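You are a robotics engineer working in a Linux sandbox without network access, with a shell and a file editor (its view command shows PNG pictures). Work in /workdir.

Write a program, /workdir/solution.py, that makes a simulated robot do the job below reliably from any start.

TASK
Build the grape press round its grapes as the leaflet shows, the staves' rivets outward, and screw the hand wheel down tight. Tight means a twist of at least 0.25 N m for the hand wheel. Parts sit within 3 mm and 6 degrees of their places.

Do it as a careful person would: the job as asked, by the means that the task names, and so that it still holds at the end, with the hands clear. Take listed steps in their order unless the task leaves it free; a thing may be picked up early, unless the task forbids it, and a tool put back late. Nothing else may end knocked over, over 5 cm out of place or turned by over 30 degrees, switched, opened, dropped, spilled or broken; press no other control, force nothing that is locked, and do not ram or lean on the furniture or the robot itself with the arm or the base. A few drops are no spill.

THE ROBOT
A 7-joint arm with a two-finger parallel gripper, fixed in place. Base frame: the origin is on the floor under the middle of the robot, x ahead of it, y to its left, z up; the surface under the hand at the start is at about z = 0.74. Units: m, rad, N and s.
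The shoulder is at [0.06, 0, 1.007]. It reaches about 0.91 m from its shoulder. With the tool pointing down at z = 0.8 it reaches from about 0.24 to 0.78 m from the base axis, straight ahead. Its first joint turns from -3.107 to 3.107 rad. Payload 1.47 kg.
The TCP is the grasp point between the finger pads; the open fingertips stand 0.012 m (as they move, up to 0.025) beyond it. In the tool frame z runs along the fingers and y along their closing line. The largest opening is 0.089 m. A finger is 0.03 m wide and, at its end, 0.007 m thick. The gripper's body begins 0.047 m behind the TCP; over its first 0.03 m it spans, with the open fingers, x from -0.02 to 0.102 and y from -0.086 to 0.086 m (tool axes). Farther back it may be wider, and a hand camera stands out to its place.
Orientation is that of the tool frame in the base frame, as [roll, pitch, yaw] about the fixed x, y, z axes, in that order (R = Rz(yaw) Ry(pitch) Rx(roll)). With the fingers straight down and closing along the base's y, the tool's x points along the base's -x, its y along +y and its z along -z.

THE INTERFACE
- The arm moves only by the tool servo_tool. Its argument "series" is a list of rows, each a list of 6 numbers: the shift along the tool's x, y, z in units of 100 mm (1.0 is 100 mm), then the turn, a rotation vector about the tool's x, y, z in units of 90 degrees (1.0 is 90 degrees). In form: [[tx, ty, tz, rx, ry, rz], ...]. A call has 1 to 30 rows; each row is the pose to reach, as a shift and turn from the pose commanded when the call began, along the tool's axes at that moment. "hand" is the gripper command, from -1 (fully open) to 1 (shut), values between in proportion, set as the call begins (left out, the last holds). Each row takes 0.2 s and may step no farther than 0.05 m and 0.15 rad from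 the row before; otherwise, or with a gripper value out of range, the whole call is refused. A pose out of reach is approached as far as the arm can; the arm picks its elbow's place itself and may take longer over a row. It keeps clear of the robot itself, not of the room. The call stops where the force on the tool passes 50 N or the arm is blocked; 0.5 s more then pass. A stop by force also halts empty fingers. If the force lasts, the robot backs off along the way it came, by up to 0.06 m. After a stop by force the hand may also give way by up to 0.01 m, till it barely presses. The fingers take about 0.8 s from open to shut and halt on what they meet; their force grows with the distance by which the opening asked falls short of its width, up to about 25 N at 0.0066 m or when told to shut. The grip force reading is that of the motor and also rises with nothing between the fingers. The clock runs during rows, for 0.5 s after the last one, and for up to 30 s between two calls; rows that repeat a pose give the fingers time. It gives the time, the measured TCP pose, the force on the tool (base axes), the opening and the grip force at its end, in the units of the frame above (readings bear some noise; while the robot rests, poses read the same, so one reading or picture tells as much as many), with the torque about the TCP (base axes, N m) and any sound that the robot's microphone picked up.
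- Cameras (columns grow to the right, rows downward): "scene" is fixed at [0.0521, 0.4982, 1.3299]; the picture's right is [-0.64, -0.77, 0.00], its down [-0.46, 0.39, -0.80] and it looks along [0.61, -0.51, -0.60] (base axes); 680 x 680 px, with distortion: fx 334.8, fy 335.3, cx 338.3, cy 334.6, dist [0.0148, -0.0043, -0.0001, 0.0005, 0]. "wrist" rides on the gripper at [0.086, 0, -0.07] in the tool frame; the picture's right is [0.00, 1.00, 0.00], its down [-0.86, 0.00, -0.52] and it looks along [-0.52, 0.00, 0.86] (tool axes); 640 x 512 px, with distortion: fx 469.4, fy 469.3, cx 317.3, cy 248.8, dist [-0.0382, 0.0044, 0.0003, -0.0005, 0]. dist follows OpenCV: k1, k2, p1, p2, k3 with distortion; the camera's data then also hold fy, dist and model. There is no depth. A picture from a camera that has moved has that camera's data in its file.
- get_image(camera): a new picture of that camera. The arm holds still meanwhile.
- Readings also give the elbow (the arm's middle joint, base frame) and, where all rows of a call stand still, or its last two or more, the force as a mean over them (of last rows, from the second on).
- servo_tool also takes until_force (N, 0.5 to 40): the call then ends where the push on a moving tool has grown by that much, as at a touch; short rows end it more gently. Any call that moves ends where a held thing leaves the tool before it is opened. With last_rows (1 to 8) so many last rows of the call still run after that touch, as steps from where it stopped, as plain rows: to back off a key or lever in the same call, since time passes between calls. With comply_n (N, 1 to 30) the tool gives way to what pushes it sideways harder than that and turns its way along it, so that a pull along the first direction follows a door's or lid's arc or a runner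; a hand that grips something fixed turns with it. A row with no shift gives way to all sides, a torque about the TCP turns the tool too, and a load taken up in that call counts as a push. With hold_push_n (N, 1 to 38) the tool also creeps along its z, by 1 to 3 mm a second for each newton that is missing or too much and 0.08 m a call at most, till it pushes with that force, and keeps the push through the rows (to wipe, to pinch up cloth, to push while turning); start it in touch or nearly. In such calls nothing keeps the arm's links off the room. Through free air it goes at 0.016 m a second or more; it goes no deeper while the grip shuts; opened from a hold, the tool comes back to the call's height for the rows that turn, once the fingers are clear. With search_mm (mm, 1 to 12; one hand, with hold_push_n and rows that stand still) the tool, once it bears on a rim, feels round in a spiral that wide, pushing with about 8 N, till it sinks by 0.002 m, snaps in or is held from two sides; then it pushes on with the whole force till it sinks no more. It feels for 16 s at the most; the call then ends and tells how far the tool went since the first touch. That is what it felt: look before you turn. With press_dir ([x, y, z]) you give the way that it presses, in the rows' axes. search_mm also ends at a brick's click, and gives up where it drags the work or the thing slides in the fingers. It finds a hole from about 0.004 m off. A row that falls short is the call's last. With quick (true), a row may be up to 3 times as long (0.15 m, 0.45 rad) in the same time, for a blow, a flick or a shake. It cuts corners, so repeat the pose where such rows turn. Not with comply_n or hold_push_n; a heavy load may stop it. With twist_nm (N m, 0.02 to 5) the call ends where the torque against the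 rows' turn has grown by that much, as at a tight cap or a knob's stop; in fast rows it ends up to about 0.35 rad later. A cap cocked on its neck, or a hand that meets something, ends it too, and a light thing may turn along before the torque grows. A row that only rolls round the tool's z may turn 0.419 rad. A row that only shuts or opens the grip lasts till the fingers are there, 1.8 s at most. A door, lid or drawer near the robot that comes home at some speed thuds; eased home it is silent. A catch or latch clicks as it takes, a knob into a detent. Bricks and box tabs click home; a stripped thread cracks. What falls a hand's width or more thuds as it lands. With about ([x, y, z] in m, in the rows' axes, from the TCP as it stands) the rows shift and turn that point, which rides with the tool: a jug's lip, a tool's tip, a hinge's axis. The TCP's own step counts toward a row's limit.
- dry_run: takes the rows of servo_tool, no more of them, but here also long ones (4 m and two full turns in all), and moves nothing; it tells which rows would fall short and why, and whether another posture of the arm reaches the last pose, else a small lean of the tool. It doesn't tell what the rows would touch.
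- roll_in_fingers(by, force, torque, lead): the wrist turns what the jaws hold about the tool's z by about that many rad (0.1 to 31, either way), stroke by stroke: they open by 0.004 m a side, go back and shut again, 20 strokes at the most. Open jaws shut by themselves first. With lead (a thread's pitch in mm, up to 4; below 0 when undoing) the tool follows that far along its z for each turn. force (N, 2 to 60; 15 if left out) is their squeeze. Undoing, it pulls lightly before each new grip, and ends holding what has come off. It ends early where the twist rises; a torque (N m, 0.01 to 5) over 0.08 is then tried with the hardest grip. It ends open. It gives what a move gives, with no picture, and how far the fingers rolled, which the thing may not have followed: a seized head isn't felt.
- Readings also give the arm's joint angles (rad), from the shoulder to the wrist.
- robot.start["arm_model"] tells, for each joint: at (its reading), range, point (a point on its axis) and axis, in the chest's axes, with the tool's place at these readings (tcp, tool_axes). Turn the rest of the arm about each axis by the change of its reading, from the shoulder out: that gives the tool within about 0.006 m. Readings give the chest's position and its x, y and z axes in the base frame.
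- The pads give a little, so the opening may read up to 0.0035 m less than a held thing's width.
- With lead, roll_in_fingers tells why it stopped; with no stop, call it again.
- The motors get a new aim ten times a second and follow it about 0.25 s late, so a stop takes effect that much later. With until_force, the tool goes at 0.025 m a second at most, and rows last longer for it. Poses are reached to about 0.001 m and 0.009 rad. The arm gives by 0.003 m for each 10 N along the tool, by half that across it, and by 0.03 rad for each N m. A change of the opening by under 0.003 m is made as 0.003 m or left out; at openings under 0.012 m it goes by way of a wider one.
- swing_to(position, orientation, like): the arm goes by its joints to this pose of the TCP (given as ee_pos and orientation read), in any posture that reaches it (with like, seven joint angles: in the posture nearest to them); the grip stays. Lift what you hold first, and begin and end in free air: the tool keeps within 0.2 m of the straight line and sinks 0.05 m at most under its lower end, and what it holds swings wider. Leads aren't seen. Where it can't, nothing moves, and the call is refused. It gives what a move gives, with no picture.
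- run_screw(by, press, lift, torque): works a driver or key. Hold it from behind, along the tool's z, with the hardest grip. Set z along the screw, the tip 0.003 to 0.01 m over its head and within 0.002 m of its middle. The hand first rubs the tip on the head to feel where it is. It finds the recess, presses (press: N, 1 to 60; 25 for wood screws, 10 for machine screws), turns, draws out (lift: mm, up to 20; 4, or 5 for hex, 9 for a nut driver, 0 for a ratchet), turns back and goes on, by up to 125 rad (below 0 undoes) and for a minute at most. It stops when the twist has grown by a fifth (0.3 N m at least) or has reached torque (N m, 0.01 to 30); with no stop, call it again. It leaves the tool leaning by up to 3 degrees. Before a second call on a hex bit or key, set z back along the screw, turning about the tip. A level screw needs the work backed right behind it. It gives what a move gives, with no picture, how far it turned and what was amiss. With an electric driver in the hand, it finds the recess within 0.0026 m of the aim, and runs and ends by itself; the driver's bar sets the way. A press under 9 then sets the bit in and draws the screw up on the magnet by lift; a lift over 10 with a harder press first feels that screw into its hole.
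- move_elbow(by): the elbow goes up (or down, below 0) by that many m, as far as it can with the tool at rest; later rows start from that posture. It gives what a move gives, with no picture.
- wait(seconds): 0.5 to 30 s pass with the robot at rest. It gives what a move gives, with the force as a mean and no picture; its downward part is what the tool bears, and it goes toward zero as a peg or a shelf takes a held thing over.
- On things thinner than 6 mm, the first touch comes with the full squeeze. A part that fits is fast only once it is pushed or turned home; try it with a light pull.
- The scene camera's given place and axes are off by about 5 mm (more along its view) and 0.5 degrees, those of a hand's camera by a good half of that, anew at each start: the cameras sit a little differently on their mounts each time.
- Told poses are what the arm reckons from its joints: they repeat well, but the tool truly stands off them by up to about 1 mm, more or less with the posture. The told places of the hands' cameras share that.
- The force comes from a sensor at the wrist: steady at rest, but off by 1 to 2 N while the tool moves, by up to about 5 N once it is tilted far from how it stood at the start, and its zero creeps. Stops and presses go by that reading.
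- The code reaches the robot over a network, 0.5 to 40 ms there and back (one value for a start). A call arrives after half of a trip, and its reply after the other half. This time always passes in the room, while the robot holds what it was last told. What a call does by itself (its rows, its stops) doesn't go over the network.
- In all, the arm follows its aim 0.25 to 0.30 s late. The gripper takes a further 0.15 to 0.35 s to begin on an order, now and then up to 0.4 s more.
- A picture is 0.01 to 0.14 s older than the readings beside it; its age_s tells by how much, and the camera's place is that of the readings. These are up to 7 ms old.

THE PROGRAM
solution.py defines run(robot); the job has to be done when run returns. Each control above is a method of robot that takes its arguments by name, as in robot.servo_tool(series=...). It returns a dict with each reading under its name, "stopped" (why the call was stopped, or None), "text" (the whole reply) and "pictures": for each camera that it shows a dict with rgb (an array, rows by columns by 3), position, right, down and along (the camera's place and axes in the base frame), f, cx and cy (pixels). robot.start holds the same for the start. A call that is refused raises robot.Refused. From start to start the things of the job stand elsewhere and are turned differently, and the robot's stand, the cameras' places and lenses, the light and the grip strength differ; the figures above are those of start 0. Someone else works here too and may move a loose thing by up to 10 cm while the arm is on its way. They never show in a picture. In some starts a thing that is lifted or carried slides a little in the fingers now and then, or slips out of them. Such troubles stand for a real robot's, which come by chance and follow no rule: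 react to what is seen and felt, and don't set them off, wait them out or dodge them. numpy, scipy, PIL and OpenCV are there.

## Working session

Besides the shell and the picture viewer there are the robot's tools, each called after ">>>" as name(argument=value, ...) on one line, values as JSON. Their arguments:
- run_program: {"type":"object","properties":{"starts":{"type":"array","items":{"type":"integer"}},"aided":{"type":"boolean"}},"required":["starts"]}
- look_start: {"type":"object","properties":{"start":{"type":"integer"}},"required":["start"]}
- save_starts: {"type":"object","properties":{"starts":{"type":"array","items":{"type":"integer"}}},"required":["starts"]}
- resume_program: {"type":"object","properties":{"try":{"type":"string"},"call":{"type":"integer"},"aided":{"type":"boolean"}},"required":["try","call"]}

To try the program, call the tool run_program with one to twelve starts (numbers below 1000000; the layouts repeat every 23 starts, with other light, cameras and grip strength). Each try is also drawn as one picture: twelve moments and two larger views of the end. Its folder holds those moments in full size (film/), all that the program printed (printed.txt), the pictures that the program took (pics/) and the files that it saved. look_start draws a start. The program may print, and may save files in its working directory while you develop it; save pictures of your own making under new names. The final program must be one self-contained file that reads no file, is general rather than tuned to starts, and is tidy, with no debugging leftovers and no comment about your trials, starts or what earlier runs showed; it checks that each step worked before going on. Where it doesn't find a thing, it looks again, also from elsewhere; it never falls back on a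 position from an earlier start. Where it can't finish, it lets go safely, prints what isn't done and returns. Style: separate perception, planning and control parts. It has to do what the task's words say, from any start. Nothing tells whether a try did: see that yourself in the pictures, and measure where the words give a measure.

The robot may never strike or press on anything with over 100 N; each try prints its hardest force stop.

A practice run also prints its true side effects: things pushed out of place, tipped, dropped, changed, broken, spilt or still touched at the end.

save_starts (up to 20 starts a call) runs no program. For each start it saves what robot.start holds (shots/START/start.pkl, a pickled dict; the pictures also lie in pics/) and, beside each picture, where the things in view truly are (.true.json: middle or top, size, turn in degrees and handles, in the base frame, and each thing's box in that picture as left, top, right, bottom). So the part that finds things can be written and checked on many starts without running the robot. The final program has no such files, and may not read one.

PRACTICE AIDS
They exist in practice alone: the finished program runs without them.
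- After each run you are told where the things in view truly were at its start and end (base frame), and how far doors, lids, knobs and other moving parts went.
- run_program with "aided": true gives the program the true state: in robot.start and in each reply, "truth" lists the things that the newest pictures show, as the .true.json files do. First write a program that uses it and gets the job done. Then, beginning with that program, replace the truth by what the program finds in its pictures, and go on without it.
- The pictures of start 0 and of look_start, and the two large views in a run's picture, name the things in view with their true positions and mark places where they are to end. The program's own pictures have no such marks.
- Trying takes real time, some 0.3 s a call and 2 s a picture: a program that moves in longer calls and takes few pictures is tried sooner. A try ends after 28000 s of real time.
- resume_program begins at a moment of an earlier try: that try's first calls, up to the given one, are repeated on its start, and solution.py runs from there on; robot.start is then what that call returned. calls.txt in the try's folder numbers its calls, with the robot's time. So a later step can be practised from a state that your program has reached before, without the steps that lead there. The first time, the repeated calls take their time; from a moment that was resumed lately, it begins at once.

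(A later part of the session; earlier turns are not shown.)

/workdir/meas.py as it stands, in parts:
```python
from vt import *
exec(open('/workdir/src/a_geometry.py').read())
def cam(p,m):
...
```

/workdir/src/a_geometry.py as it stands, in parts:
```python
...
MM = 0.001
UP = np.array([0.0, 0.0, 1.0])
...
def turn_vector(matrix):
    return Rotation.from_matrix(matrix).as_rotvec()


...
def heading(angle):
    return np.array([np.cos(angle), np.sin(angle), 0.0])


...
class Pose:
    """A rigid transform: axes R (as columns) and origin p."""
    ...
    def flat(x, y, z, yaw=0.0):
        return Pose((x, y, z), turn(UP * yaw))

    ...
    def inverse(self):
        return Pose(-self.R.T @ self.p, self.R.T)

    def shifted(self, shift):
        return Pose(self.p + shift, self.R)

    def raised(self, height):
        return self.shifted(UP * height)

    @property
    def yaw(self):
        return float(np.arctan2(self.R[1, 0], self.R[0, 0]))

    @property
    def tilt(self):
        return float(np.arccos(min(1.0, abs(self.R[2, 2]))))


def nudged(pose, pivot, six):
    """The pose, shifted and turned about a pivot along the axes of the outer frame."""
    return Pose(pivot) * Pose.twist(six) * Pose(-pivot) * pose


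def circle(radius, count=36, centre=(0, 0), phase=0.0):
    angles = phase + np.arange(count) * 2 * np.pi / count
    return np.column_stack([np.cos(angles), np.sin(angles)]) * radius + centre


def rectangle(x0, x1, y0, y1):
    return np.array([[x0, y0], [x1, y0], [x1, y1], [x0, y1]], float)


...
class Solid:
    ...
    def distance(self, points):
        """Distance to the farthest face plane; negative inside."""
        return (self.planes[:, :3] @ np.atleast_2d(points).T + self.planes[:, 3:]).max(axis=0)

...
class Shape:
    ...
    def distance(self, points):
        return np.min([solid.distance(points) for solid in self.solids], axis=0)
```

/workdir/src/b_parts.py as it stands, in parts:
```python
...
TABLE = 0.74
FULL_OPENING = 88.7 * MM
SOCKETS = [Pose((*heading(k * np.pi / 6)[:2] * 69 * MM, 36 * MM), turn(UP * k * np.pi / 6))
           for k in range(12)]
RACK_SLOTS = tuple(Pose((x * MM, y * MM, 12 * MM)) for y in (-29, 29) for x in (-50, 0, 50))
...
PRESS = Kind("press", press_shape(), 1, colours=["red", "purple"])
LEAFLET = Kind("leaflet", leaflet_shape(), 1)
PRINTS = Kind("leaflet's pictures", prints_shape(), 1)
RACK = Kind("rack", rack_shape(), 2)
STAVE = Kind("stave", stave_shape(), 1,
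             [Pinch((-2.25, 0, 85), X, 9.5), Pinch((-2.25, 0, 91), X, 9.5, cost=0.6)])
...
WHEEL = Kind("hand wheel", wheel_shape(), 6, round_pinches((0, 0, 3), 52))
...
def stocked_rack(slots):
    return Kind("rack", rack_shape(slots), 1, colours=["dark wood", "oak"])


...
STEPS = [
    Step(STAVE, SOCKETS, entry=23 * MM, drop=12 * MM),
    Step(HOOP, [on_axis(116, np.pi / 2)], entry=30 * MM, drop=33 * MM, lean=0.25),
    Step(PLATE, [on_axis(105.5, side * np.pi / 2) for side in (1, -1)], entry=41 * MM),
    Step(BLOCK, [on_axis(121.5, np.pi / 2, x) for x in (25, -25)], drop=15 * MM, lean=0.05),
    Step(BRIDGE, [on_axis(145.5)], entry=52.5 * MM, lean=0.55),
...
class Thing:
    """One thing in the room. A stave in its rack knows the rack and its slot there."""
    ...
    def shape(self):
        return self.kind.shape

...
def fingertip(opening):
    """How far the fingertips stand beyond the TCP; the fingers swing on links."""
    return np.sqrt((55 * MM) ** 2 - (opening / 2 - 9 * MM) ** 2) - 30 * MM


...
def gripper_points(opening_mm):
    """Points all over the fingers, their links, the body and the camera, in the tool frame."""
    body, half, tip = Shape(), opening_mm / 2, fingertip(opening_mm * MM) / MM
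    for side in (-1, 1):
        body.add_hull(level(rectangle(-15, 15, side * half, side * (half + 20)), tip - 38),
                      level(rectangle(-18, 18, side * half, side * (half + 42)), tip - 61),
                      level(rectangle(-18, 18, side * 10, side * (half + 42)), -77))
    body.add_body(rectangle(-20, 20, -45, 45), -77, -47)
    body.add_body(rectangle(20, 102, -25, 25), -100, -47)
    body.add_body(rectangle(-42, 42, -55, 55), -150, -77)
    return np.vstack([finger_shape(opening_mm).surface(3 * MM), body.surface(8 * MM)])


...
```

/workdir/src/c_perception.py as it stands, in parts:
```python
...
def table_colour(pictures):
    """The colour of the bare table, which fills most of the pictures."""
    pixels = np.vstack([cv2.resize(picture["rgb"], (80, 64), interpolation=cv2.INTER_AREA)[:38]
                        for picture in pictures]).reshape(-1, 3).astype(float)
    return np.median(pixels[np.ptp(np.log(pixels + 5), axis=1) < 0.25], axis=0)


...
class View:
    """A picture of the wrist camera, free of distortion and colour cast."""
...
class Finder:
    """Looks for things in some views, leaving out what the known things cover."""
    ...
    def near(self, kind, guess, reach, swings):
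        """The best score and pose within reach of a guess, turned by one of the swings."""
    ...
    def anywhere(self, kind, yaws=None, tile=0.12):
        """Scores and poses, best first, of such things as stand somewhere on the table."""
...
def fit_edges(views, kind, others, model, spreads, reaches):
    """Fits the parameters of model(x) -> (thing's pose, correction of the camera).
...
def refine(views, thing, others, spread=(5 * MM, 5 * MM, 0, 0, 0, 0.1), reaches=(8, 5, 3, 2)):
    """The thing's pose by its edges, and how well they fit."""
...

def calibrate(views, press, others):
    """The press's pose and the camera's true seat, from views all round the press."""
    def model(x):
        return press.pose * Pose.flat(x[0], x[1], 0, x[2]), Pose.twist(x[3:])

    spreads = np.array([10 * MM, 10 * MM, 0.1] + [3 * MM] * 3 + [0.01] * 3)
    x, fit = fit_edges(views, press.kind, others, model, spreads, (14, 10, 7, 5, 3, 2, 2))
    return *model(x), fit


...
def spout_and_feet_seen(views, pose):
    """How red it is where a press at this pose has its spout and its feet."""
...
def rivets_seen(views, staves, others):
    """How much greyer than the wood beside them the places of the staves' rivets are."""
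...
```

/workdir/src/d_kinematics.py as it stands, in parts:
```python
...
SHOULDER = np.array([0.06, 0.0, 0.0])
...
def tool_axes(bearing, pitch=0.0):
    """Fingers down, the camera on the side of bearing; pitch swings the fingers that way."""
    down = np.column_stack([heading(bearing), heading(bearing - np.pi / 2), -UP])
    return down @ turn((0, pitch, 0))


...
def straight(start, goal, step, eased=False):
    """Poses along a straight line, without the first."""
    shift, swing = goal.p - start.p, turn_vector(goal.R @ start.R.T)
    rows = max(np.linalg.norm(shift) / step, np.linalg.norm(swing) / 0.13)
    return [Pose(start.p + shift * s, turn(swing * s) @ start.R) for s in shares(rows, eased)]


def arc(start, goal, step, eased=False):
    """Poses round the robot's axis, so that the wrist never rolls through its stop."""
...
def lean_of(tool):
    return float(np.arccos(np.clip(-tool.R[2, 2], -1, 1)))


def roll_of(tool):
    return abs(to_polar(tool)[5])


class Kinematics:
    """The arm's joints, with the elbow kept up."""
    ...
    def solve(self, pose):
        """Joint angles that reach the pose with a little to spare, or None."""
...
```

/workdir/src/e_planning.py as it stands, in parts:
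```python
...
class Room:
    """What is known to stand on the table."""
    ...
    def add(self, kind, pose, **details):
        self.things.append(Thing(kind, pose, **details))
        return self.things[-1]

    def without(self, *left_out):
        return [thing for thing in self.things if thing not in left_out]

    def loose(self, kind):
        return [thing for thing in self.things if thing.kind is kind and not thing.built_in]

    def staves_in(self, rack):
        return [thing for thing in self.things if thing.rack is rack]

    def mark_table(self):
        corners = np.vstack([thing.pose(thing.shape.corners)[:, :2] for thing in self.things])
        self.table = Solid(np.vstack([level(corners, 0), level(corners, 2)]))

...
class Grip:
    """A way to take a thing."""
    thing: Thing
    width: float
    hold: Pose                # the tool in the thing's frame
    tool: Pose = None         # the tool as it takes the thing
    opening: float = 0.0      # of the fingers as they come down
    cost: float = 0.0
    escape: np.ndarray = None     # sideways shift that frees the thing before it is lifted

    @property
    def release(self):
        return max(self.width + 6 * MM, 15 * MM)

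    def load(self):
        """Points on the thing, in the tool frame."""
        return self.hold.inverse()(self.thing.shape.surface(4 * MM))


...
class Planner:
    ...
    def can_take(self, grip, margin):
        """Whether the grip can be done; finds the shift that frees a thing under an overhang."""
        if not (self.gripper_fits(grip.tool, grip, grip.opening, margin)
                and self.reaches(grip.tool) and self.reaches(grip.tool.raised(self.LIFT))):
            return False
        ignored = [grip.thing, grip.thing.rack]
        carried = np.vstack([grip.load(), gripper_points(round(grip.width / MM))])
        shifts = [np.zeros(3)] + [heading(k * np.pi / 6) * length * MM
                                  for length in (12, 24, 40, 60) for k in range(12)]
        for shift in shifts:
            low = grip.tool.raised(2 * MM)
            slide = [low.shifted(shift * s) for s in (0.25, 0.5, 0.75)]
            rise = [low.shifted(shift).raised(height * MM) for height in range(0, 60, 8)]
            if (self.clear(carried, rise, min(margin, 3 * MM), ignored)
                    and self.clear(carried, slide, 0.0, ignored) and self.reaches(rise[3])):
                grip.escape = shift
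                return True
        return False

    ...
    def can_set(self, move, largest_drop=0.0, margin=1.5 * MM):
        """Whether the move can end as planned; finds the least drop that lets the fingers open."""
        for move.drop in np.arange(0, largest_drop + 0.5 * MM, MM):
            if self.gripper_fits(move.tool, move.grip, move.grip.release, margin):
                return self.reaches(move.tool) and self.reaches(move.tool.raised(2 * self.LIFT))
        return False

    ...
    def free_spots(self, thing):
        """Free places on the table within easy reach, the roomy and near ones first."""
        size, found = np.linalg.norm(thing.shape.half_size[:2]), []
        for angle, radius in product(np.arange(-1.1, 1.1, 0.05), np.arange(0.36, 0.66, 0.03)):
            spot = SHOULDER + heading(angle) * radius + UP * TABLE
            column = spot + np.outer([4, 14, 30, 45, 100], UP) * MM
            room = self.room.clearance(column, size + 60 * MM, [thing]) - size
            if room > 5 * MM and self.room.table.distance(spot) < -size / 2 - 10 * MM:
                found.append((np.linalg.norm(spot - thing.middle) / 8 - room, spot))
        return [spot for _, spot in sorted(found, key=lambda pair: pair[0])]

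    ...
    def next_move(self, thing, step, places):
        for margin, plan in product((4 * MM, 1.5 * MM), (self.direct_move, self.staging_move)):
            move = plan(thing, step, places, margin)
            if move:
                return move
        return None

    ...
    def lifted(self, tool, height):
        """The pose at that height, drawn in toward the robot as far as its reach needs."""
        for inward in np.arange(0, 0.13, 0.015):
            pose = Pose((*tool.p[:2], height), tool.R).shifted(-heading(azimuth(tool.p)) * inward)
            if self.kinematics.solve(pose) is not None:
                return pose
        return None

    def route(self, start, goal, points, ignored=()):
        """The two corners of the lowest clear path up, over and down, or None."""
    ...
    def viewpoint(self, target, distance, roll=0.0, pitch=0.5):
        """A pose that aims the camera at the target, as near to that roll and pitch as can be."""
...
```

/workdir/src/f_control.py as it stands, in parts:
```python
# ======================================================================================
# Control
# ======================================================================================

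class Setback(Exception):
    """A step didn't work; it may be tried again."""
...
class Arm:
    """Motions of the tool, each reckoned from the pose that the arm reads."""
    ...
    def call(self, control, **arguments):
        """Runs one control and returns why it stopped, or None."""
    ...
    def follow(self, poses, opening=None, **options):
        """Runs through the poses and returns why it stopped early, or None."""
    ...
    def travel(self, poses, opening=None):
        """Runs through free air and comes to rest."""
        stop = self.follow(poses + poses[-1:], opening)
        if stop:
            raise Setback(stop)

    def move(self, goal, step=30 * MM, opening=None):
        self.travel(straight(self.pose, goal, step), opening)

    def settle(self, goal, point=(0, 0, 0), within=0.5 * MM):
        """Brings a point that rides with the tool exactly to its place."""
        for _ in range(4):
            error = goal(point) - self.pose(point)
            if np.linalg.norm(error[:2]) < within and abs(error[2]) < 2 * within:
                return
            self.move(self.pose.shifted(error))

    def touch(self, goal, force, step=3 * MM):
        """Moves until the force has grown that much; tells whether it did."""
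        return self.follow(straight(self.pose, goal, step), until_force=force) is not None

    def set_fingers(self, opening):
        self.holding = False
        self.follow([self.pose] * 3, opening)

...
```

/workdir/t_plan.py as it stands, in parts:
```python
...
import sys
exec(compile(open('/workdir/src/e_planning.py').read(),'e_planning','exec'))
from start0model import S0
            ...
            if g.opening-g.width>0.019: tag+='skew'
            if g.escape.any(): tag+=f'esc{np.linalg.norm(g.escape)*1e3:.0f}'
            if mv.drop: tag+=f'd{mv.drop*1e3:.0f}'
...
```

```bash
cd /workdir; python3 - <<'E'
s=open('src/b_parts.py').read()
s=s.replace('rectangle(-18, 18, side * half, side * (half + 42))','rectangle(-15, 15, side * half, side * (half + 42))').replace('rectangle(-18, 18, side * 10, side * (half + 42))','rectangle(-15, 15, side * 10, side * max(half + 30, 48))')
open('src/b_parts.py','w').write(s)
s=open('src/e_planning.py').read()
s=s.replace('''        ignored = [grip.thing, grip.thing.rack]
        carried''','''        if grip.thing.rack:
            return True
        ignored = [grip.thing]
        carried''').replace('''    escape: np.ndarray = None     # sideways shift that frees the thing before it is lifted''','''    escape: tuple = (0, 0, 0)     # sideways shift that frees the thing before it is lifted''')
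s=s.replace('self.room.table.distance(spot) <','self.room.table.distance(spot)[0] <')
open('src/e_planning.py','w').write(s)

s=open('src/c_perception.py').read()
s=s.replace('''def calibrate(''','''def hold_seen(view, kind, hold, width):
    """The tool in the frame of the thing that it holds, and how well the edges fit."""
    def model(x):
        return view.tool * nudged(hold.inverse(), UP * (fingertip(width) - 10 * MM), x), Pose()

    spreads = np.array([3 * MM, 0.4 * MM, 3 * MM, 0.01, 0.08, 0.01])
    x, fit = fit_edges([view], kind, [], model, spreads, (24, 16, 10, 6, 4, 3))
    return model(x)[0].inverse() * view.tool, fit


def calibrate(''')
open('src/c_perception.py','w').write(s)

s=open('src/f_control.py').read()
s=s.replace('''    def move(self, goal, step=30 * MM, opening=None):
        self.travel(straight(self.pose, goal, step), opening)
''','''    @property
    def stride(self):
        return (28 if self.holding else 46) * MM

    def move(self, goal, opening=None):
        self.travel(straight(self.pose, goal, self.stride, self.holding), opening)

    def sweep(self, goal, opening=None):
        self.travel(arc(self.pose, goal, self.stride, self.holding), opening)
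''').replace('def touch(self, goal, force, step=3 * MM):','def touch(self, goal, force, step=4.5 * MM, **options):').replace('until_force=force) is not None','until_force=force, **options) is not None')
s=s.replace('''# Control
''','''# Control: the arm
''')
open('src/f_control.py','w').write(s)
E
cat > src/g_scout.py <<'E'


# ======================================================================================
# Control: looking about
# ======================================================================================

class Scout:
    """Takes the camera round and keeps the room's list of things up to date."""

    FOUND = 0.5               # silhouette score from which a part counts as seen
    RACK_FOUND = 0.3

    def __init__(self, arm, planner):
        self.arm, self.planner, self.room = arm, planner, planner.room
        self.white, self.mount = None, Pose()

    def shot(self):
        return self.arm.picture(), self.arm.pose, self.arm.opening

    def develop(self, shots):
        return [View(picture, self.white, self.mount, tool, opening)
                for picture, tool, opening in shots]

    def look(self):
        return self.develop([self.shot()])[0]

    def go(self, goal, opening, grip=None):
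        """Travels clear of all things, with the fingers at that opening or holding the grip."""
        widest = max(opening, self.arm.opening)
        points, ignored = gripper_points(round(widest / MM)), []
        if grip:
            points, ignored = np.vstack([points, grip.load()]), [grip.thing]
        corners = goal and self.planner.route(self.arm.pose, goal, points, ignored)
        if not corners:
            raise Setback("there is no clear path")
        first, last = corners
        if np.linalg.norm(first.p - self.arm.pose.p) > MM:
            self.arm.move(first)
        self.arm.sweep(last, None if grip else opening)
        if last is not goal:
            self.arm.move(goal)

    def shot_of(self, target, distance, roll=0.0, pitch=0.5):
        self.go(self.planner.viewpoint(target, distance, roll, pitch), FULL_OPENING)
        return self.shot()

    def sweep_table(self, spread=0.8):
        """Pictures of the whole table, from high above it."""
        angles = np.linspace(-spread, spread, 9) * (-1 if self.arm.pose.p[1] > 0 else 1)
        poses = [Pose(SHOULDER + heading(angle) * 0.53 + UP * (TABLE + 0.43),
                      tool_axes(angle, 0.4 if k % 2 else 0.8)) for k, angle in enumerate(angles)]
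        self.arm.swing(poses[0], self.planner.kinematics.solve(poses[0]))
        shots = []
        for pose in poses:
            self.arm.sweep(pose, FULL_OPENING)
            shots.append(self.shot())
        return shots

    # ---- the first survey

    def survey(self):
        shots = self.sweep_table()
        self.white = table_colour([picture for picture, _, _ in shots])
        if not self.find_furniture(self.develop(shots)):
            shots += self.sweep_table(1.1)
            if not self.find_furniture(self.develop(shots)):
                raise Setback("the press and its two racks weren't found")
        shots += self.calibrate_on_press(shots)
        views = self.develop(shots)
        for rack in self.room.loose(RACK):
            self.orient_rack(rack, views)
        for step in STEPS[1:]:
            self.find_parts(step.kind, len(step.places), views)
        self.room.mark_table()

    def find_furniture(self, views):
        room = self.room
        room.things = []
        for score, pose in Finder(views, []).anywhere(PRESS)[:1]:
            if score > self.FOUND:
                room.press = room.add(PRESS, pose)
        for score, pose in Finder(views, room.things).anywhere(PRINTS, np.linspace(-1, 1, 21))[:1]:
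            if score > self.RACK_FOUND:
                room.add(LEAFLET, pose)
        for score, pose in Finder(views, room.things).anywhere(stocked_rack(RACK_SLOTS))[:2]:
            if score > self.RACK_FOUND:
                rack = room.add(RACK, pose)
                for slot in RACK_SLOTS:
                    room.add(STAVE, pose * slot, rack=rack, slot=slot)
        return room.press in room.things and len(room.loose(RACK)) == 2

    def calibrate_on_press(self, earlier):
        """Looks at the press from all round, for its pose and for the camera's true seat."""
        press, others = self.room.press, self.room.without(self.room.press)
        shots = [self.shot_of(press.pose(UP * 60 * MM), 0.35, roll, pitch) for roll, pitch in
                 ((0, 0.5), (1.6, 0), (2.4, 0.2), (0, 0.12), (-1.6, 0), (-2.4, 0.2))]
        press.pose, self.mount, fit = calibrate(self.develop(earlier + shots), press, others)
        if fit < 0.6:
            raise Setback("the press couldn't be measured")
        views = self.develop(shots)
        press.pose = max((press.pose * Pose(R=socket.R) for socket in SOCKETS),
                         key=lambda pose: spout_and_feet_seen(views, pose))
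        return shots

    def orient_rack(self, rack, views):
        """Finds out which way the rivets face, looking from the rack's ends if need be."""
        others = self.room.without(rack, *self.room.staves_in(rack))
        outward = np.sign((rack.pose.p - self.room.press.pose.p) @ rack.pose.R[:, 0])
        ends = [rack.pose((side * outward * 70 * MM, 0, 0)) for side in (1, -1)]
        while True:
            ways = [refine(views, Thing(stocked_rack(RACK_SLOTS), rack.pose * Pose.flat(0, 0, 0, yaw)),
                           others)[0] for yaw in (0, np.pi)]
            rivets = [rivets_seen(views, [Thing(STAVE, way * slot) for slot in RACK_SLOTS], others)
                      for way in ways]
            if (max(rivets) > 0.06 and min(rivets) < max(rivets) / 3) or not ends:
                return self.set_rack(rack, ways[int(np.argmax(rivets))])
            views = views + self.develop([self.shot_of(ends.pop(0) + UP * 60 * MM, 0.3)])

    def set_rack(self, rack, pose):
        rack.pose = pose
        for stave in self.room.staves_in(rack):
            stave.pose = pose * stave.slot

    def find_parts(self, kind, count, views):
        """Adds up to so many parts of the kind that the views show."""
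        for score, pose in Finder(views, self.room.things).anywhere(kind)[:count]:
            if score > self.FOUND:
                self.room.add(kind, refine(views, Thing(kind, pose), self.room.things)[0])

    # ---- looking again

    def relocate(self, thing, views, reach, swing):
        """Measures the thing anew if it is within reach of where it was; tells whether it is."""
        group, sought, least = [thing], thing, self.FOUND
        if thing.rack:
            staves = self.room.staves_in(thing.rack)
            group, least = staves + [thing.rack], self.RACK_FOUND
            sought = Thing(stocked_rack(tuple(stave.slot for stave in staves)), thing.rack.pose)
        others = self.room.without(*group)
        finder = Finder(views, others)
        swing = min(swing, np.pi / (2 if thing.rack else sought.kind.folds))
        score, pose = finder.near(sought.kind, sought.pose, reach, np.arange(-swing, swing + 0.01, 0.1))
        if reach > 20 * MM:
            score, pose = finder.near(sought.kind, pose, 15 * MM, np.linspace(-0.15, 0.15, 7))
        if score < least:
            return False
        pose, _ = refine(views, Thing(sought.kind, pose), others, reaches=(10, 6, 4, 2, 2))
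        if thing.rack:
            self.set_rack(thing.rack, pose)
        else:
            thing.pose = pose
        return True

    def search_round(self, thing):
        """Looks for a thing that isn't where it was, and forgets it if it isn't near either."""
        views = []
        for roll in (0.0, 0.9):
            views += self.develop([self.shot_of(thing.middle, 0.42, roll)])
            if self.relocate(thing, views, 0.13, np.pi):
                return
        self.room.things.remove(thing)
        raise Setback(f"the {thing.kind.name} is gone")

    def search_table(self, kind):
        self.go(self.planner.viewpoint(self.room.press.middle, 0.42), FULL_OPENING)
        self.find_parts(kind, 1, self.develop(self.sweep_table()))
        if not self.room.loose(kind):
            raise Setback(f"no {kind.name} was found")
E
cat > src/h_job.py <<'E'


# ======================================================================================
# Control: the job
# ======================================================================================

class Builder:
    SETBACKS_PER_PART = 6
    TOUCH = 6.0               # N

    def __init__(self, robot):
        self.arm, self.room = Arm(robot), Room()
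        self.planner = Planner(Kinematics(robot.start), self.room)
        self.scout = Scout(self.arm, self.planner)

    def build(self):
        self.scout.survey()
        for step in STEPS:
            places = list(step.places)
            while places:
                places.remove(self.fit_one(step, places))

    def fit_one(self, step, places):
        """Brings one part to one of the places, and returns that place."""
        for _ in range(self.SETBACKS_PER_PART):
            try:
                if not self.room.loose(step.kind):
                    self.scout.search_table(step.kind)
                thing = min(self.room.loose(step.kind),
                            key=lambda part: np.linalg.norm((part.middle - SHOULDER)[:2]))
                move = self.approach(thing, step, places)
                self.take(move.grip)
                if move.place is None:
                    self.set_aside(move)
                    continue
                self.set_in(move, step)
                self.inspect(thing, move)
                thing.built_in = True
                return move.place
            except Setback as setback:
                print(f"{step.kind.name}: {setback}")
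                self.back_off()
        raise Setback(f"a {step.kind.name} couldn't be fitted")

    def back_off(self):
        self.arm.set_fingers(min(self.arm.opening + 8 * MM, FULL_OPENING))
        self.arm.follow(straight(self.arm.pose, self.arm.pose.raised(60 * MM), 20 * MM))

    # ---- taking a part

    def approach(self, thing, step, places):
        """Hovers over the thing until a fresh picture bears out the plan; returns the move."""
        seen = False
        for _ in range(5):
            move = self.planner.next_move(thing, step, places)
            if move is None:
                raise Setback("no grip was found")
            grip = move.grip
            hover = self.planner.hover(grip.tool, gripper_points(round(grip.opening / MM)), 70 * MM)
            if seen and hover and near(hover, self.arm.pose, 12 * MM, 0.3):
                return move
            self.scout.go(hover, grip.opening)
            seen = self.scout.relocate(thing, [self.scout.look()], 10 * MM, 0.1)
            if not seen:
                self.scout.search_round(thing)
        raise Setback("it doesn't lie still")

    def take(self, grip):
        arm, thing = self.arm, grip.thing
        above = grip.tool.raised(thing.pose(thing.shape.corners)[:, 2].max() + 8 * MM
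                                 - grip.tool(gripper_points(round(grip.opening / MM)))[:, 2].min())
        arm.move(above, grip.opening)
        arm.settle(above)
        if arm.touch(grip.tool, self.TOUCH):
            raise Setback("the fingers met something on their way down")
        arm.set_fingers(0.0)
        if abs(arm.opening - grip.width) > 3.5 * MM:
            raise Setback(f"the fingers closed to {arm.opening / MM:.0f} mm")
        grip.hold = grip.hold * grip.tool.inverse() * arm.pose
        arm.holding = True
        if np.any(grip.escape):
            arm.move(arm.pose.raised(2 * MM))
            arm.move(arm.pose.shifted(grip.escape))
        if arm.touch(arm.pose.raised(self.planner.LIFT / 2 + 2 * MM), 15.0):
            raise Setback("it is caught")
        thing.rack = None

    # ---- setting it down

    def carry(self, move, least):
        """Takes the part to over its goal and sees how it sits in the fingers."""
        grip = move.grip
        points = np.vstack([grip.load(), gripper_points(round(grip.width / MM))])
        self.scout.go(self.planner.hover(move.tool, points, least, [grip.thing]), grip.width, grip)
        hold, fit = hold_seen(self.scout.look(), grip.thing.kind, grip.hold, grip.width)
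        if fit > 0.5:
            grip.hold = hold

    def lower(self, move, height):
        """Lines the part up and lowers it to that height over its goal; tells whether it touched."""
        goal = (move.goal * move.grip.hold).raised(height)
        if self.arm.pose.p[2] < goal.p[2]:
            return False
        over = Pose((*goal.p[:2], self.arm.pose.p[2]), goal.R)
        self.arm.move(over)
        self.arm.settle(over, move.grip.hold.inverse().p)
        return self.arm.touch(goal, self.TOUCH)

    def height_over_goal(self, move):
        return (self.arm.pose * move.grip.hold.inverse()).p[2] - move.goal.p[2]

    def let_go(self, move):
        self.arm.set_fingers(move.grip.release)
        move.grip.thing.pose = move.goal
        self.arm.move(self.planner.lifted(self.arm.pose, self.arm.pose.p[2] + 90 * MM))

    def set_aside(self, move):
        self.carry(move, 30 * MM)
        self.lower(move, -4 * MM)
        self.let_go(move)

    def set_in(self, move, step):
        for _ in range(3):
            self.carry(move, max(step.entry - move.drop, 0) + 12 * MM)
            if not self.planner.can_set(move, step.drop + 4 * MM, 1 * MM):
                raise Setback("it sits askew in the fingers")
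            touched = step.entry > move.drop + 4 * MM and self.lower(move, step.entry + 3 * MM)
            touched = touched or self.lower(move, move.drop or -3 * MM)
            left = self.height_over_goal(move) - move.drop
            if left < 2.5 * MM or (step.kind is STAVE and left + move.drop < step.entry - 3 * MM):
                break
            if step.kind is WHEEL and left < step.entry + 1 * MM:
                return self.screw_down(move)
            self.arm.move(self.arm.pose.raised(10 * MM))
        else:
            raise Setback("it doesn't go in")
        self.let_go(move)

    def inspect(self, thing, move):
        view = self.scout.look()
        spread = (3 * MM, 3 * MM, 3 * MM, 0.03, 0.03, 0.05)
        pose, fit = refine([view], thing, self.room.without(thing), spread, (14, 10, 6, 4, 2, 2))
        return pose, fit

    def screw_down(self, move):
        for _ in range(6):
            stop = self.arm.call("roll_in_fingers", by=12.6, lead=2, torque=0.35, force=20)
            self.arm.holding = False
            print(self.arm.reading["text"])
            if self.arm.reading["fingers rolled"] < 12:
                break
        self.arm.move(self.arm.pose.raised(90 * MM))


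def run(robot):
    try:
        Builder(robot).build()
        print("The press is built.")
    except Setback as setback:
        print(f"Not done: {setback}")
E
cat >> src/d_kinematics.py <<'E'
E
python3 - <<'E'
s=open('/workdir/src/a_geometry.py').read()
s=s.replace('''def circle(''','''def near(pose, other, distance, angle):
    return (np.linalg.norm(pose.p - other.p) < distance
            and np.linalg.norm(turn_vector(pose.R @ other.R.T)) < angle)


def circle(''',1)
open('/workdir/src/a_geometry.py','w').write(s)
E
cat > dbg.py <<'E'


# ---------------------------------------------------------------- DEBUG TAIL
import pickle as _pk, json as _js, time as _tm
_log=open('log.txt','w',buffering=1); _S={'n':0,'t':0,'views':[],'room':None,'truth':None}
_print=print
def L(*a): _print(f"[{_S['n']} t{_S['t']:.0f}]",*a,file=_log)
def print(*a): L('PRINT',*a); _print(f"[{_S['n']}]",*[str(x)[:150] for x in a])
def F(p): return f'({p.p[0]*1e3:.1f},{p.p[1]*1e3:.1f},{(p.p[2]-TABLE)*1e3:.1f},{np.degrees(p.yaw):.1f},t{np.degrees(p.tilt):.1f})'
def D(a,b,c=np.zeros(3)): return f'd{((a(c)-b(c))*1e3).round(1).tolist()}r{np.degrees(turn_vector(a.R@b.R.T)).round(1).tolist()}'
_call=Arm.call
def _c(self,control,**k):
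    _S['n']+=1
    try: return _call(self,control,**k)
    finally:
        r=self.reading;_S['t']=r['time']
        L(' ',control,len(k.get('series',[])),{a:(round(b,2) if isinstance(b,float) else b) for a,b in k.items() if a not in('series','position','like','orientation')},F(self.pose),'w%.1f'%(r['grip_width']*1e3),'F',r['force'],r['ft_torque'],'J3 %.1f'%r['joint angles'][2],r['stopped'] or '')
Arm.call=_c
def _pic(self):
    _S['n']+=1;r=self.robot.get_image(camera='wrist');_S['truth']=r.get('truth')
    room=_S['room'];_S['views'].append(dict(n=_S['n'],tool=(self.pose.p,self.pose.R),opening=self.opening,truth=r.get('truth'),white=_S['scout'].white,mount=(_S['scout'].mount.p,_S['scout'].mount.R),things=[(t.kind.name,t.pose.p,t.pose.R,t.built_in) for t in room.things]))
    _pk.dump(_S['views'],open('views.pkl','wb'));L('  picture');return r['pictures']['wrist']
Arm.picture=_pic
def _wrap(o,name,after):
    f=getattr(o,name) if not isinstance(o,dict) else o[name]
    def g(*a,**k):
        t=_tm.process_time();r=f(*a,**k);s=after(r,*a,**k)
        if s: L(name,s,f'{_tm.process_time()-t:.1f}s')
        return r
    o.__setitem__(name,g) if isinstance(o,dict) else setattr(o,name,g)
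def _init(r,self,arm,pl): _S['room']=pl.room;_S['scout']=self
_wrap(Scout,'__init__',_init)
_wrap(Finder,'near',lambda r,s,k,g,reach,sw: len(s.views)<3 and f'{k.name} {r[0]:.2f} {D(r[1],g)}')
_wrap(Finder,'anywhere',lambda r,s,k,*a: f'{k.name} '+' '.join(f'{x:.2f}{F(p)}' for x,p in r[:3]))
_wrap(globals(),'refine',lambda r,v,t,*a,**k: f'{t.kind.name} {F(r[0])} fit {r[1]:.2f} {D(r[0],t.pose,t.shape.middle)}')
def _hs(r,v,k,h,w):
    _S['views'][-1]['hold']=(k.name,h.p,h.R,w,r[0].p,r[0].R);_pk.dump(_S['views'],open('views.pkl','wb'))
    return f'{k.name} fit {r[1]:.2f} origin {D(r[0].inverse(),h.inverse())} at pads {D(r[0].inverse(),h.inverse(),h(UP*0.014))}'
_wrap(globals(),'hold_seen',_hs)
_wrap(globals(),'calibrate',lambda r,*a: f'{F(r[0])} {(r[1].p*1e3).round(1)} {(turn_vector(r[1].R)*1e3).round(1)} {r[2]:.2f}')
_wrap(globals(),'rivets_seen',lambda r,*a: f'{r:.2f}')
_wrap(Planner,'next_move',lambda r,s,t,*a: f'{t.kind.name} '+('NONE' if r is None else f'from {F(t.pose)} lean {lean_of(r.grip.tool):.2f} roll {roll_of(r.grip.tool):.1f} open {r.grip.opening*1e3:.0f} esc {np.round(r.grip.escape,3)} to {F(r.goal)} drop {r.drop*1e3:.0f} {"ASIDE" if r.place is None else ""}'))
_wrap(Builder,'height_over_goal',lambda r,*a: f'{r*1e3:.1f}')
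E
cat > build.sh <<'E'
#!/bin/bash
cd /workdir; cat src/[a-h]_*.py > final.py
if [ "$1" = final ]; then cp final.py solution.py; else cat final.py dbg.py $1 > solution.py; fi
python3 -m py_compile solution.py && wc -l final.py
E
chmod +x build.sh; ./build.sh; python3 -m pyflakes final.py 2>&1 | head; sed -i 's/g.escape.any()/np.any(g.escape)/' t_plan.py; OMP_NUM_THREADS=1 python3 t_plan.py 25 39 44
```

```text
1632 final.py
python3.13: No module named pyflakes
25: stave............ hoop d30 half .. dark  d11 d11 cross p0.24 washe. hand . 2s
39: stave............ hoop d30 half  p0.12. dark  d11 p0.24skewASIDE d11 cross. washe. hand . 2s
44: stave.......... p0.12 p0.12 hoop d30 half  p0.12 p0.12 dark  d11 p0.52skewASIDE d11 cross p0.52skew washe. hand  p0.12ASIDE. 3s
```

```bash
cd /workdir && ls && wc -l src/* final.py && cat build.sh && cat dbg.py
```

```text
__pycache__
build.sh
collect.py
data.py
dbg.py
exp2head.py
exp3head.py
explib.py
final.py
m0.npy
meas.py
mont.py
mont2.py
off.py
pics
runs
shots
show.py
solution.py
src
start0
start0model.py
t2.py
t_plan.py
t_survey.py
v
vt.py
   214 src/a_geometry.py
   260 src/b_parts.py
   339 src/c_perception.py
   119 src/d_kinematics.py
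   262 src/e_planning.py
   110 src/f_control.py
   168 src/g_scout.py
   160 src/h_job.py
  1632 final.py
  3264 total
#!/bin/bash
cd /workdir; cat src/[a-h]_*.py > final.py
if [ "$1" = final ]; then cp final.py solution.py; else cat final.py dbg.py $1 > solution.py; fi
python3 -m py_compile solution.py && wc -l final.py


# ---------------------------------------------------------------- DEBUG TAIL
import pickle as _pk, json as _js, time as _tm
_log=open('log.txt','w',buffering=1); _S={'n':0,'t':0,'views':[],'room':None,'truth':None}
_print=print
def L(*a): _print(f"[{_S['n']} t{_S['t']:.0f}]",*a,file=_log)
def print(*a): L('PRINT',*a); _print(f"[{_S['n']}]",*[str(x)[:150] for x in a])
def F(p): return f'({p.p[0]*1e3:.1f},{p.p[1]*1e3:.1f},{(p.p[2]-TABLE)*1e3:.1f},{np.degrees(p.yaw):.1f},t{np.degrees(p.tilt):.1f})'
def D(a,b,c=np.zeros(3)): return f'd{((a(c)-b(c))*1e3).round(1).tolist()}r{np.degrees(turn_vector(a.R@b.R.T)).round(1).tolist()}'
_call=Arm.call
def _c(self,control,**k):
    _S['n']+=1
    try: return _call(self,control,**k)
    finally:
        r=self.reading;_S['t']=r['time']
        L(' ',control,len(k.get('series',[])),{a:(round(b,2) if isinstance(b,float) else b) for a,b in k.items() if a not in('series','position','like','orientation')},F(self.pose),'w%.1f'%(r['grip_width']*1e3),'F',r['force'],r['ft_torque'],'J3 %.1f'%r['joint angles'][2],r['stopped'] or '')
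Arm.call=_c
def _pic(self):
    _S['n']+=1;r=self.robot.get_image(camera='wrist');_S['truth']=r.get('truth')
    room=_S['room'];_S['views'].append(dict(n=_S['n'],tool=(self.pose.p,self.pose.R),opening=self.opening,truth=r.get('truth'),white=_S['scout'].white,mount=(_S['scout'].mount.p,_S['scout'].mount.R),things=[(t.kind.name,t.pose.p,t.pose.R,t.built_in) for t in room.things]))
    _pk.dump(_S['views'],open('views.pkl','wb'));L('  picture');return r['pictures']['wrist']
Arm.picture=_pic
def _wrap(o,name,after):
    f=getattr(o,name) if not isinstance(o,dict) else o[name]
    def g(*a,**k):
        t=_tm.process_time();r=f(*a,**k);s=after(r,*a,**k)
        if s: L(name,s,f'{_tm.process_time()-t:.1f}s')
        return r
    o.__setitem__(name,g) if isinstance(o,dict) else setattr(o,name,g)
def _init(r,self,arm,pl): _S['room']=pl.room;_S['scout']=self
_wrap(Scout,'__init__',_init)
_wrap(Finder,'near',lambda r,s,k,g,reach,sw: len(s.views)<3 and f'{k.name} {r[0]:.2f} {D(r[1],g)}')
_wrap(Finder,'anywhere',lambda r,s,k,*a: f'{k.name} '+' '.join(f'{x:.2f}{F(p)}' for x,p in r[:3]))
_wrap(globals(),'refine',lambda r,v,t,*a,**k: f'{t.kind.name} {F(r[0])} fit {r[1]:.2f} {D(r[0],t.pose,t.shape.middle)}')
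def _hs(r,v,k,h,w):
    _S['views'][-1]['hold']=(k.name,h.p,h.R,w,r[0].p,r[0].R);_pk.dump(_S['views'],open('views.pkl','wb'))
    return f'{k.name} fit {r[1]:.2f} origin {D(r[0].inverse(),h.inverse())} at pads {D(r[0].inverse(),h.inverse(),h(UP*0.014))}'
_wrap(globals(),'hold_seen',_hs)
_wrap(globals(),'calibrate',lambda r,*a: f'{F(r[0])} {(r[1].p*1e3).round(1)} {(turn_vector(r[1].R)*1e3).round(1)} {r[2]:.2f}')
_wrap(globals(),'rivets_seen',lambda r,*a: f'{r:.2f}')
_wrap(Planner,'next_move',lambda r,s,t,*a: f'{t.kind.name} '+('NONE' if r is None else f'from {F(t.pose)} lean {lean_of(r.grip.tool):.2f} roll {roll_of(r.grip.tool):.1f} open {r.grip.opening*1e3:.0f} esc {np.round(r.grip.escape,3)} to {F(r.goal)} drop {r.drop*1e3:.0f} {"ASIDE" if r.place is None else ""}'))
_wrap(Builder,'height_over_goal',lambda r,*a: f'{r*1e3:.1f}')
```

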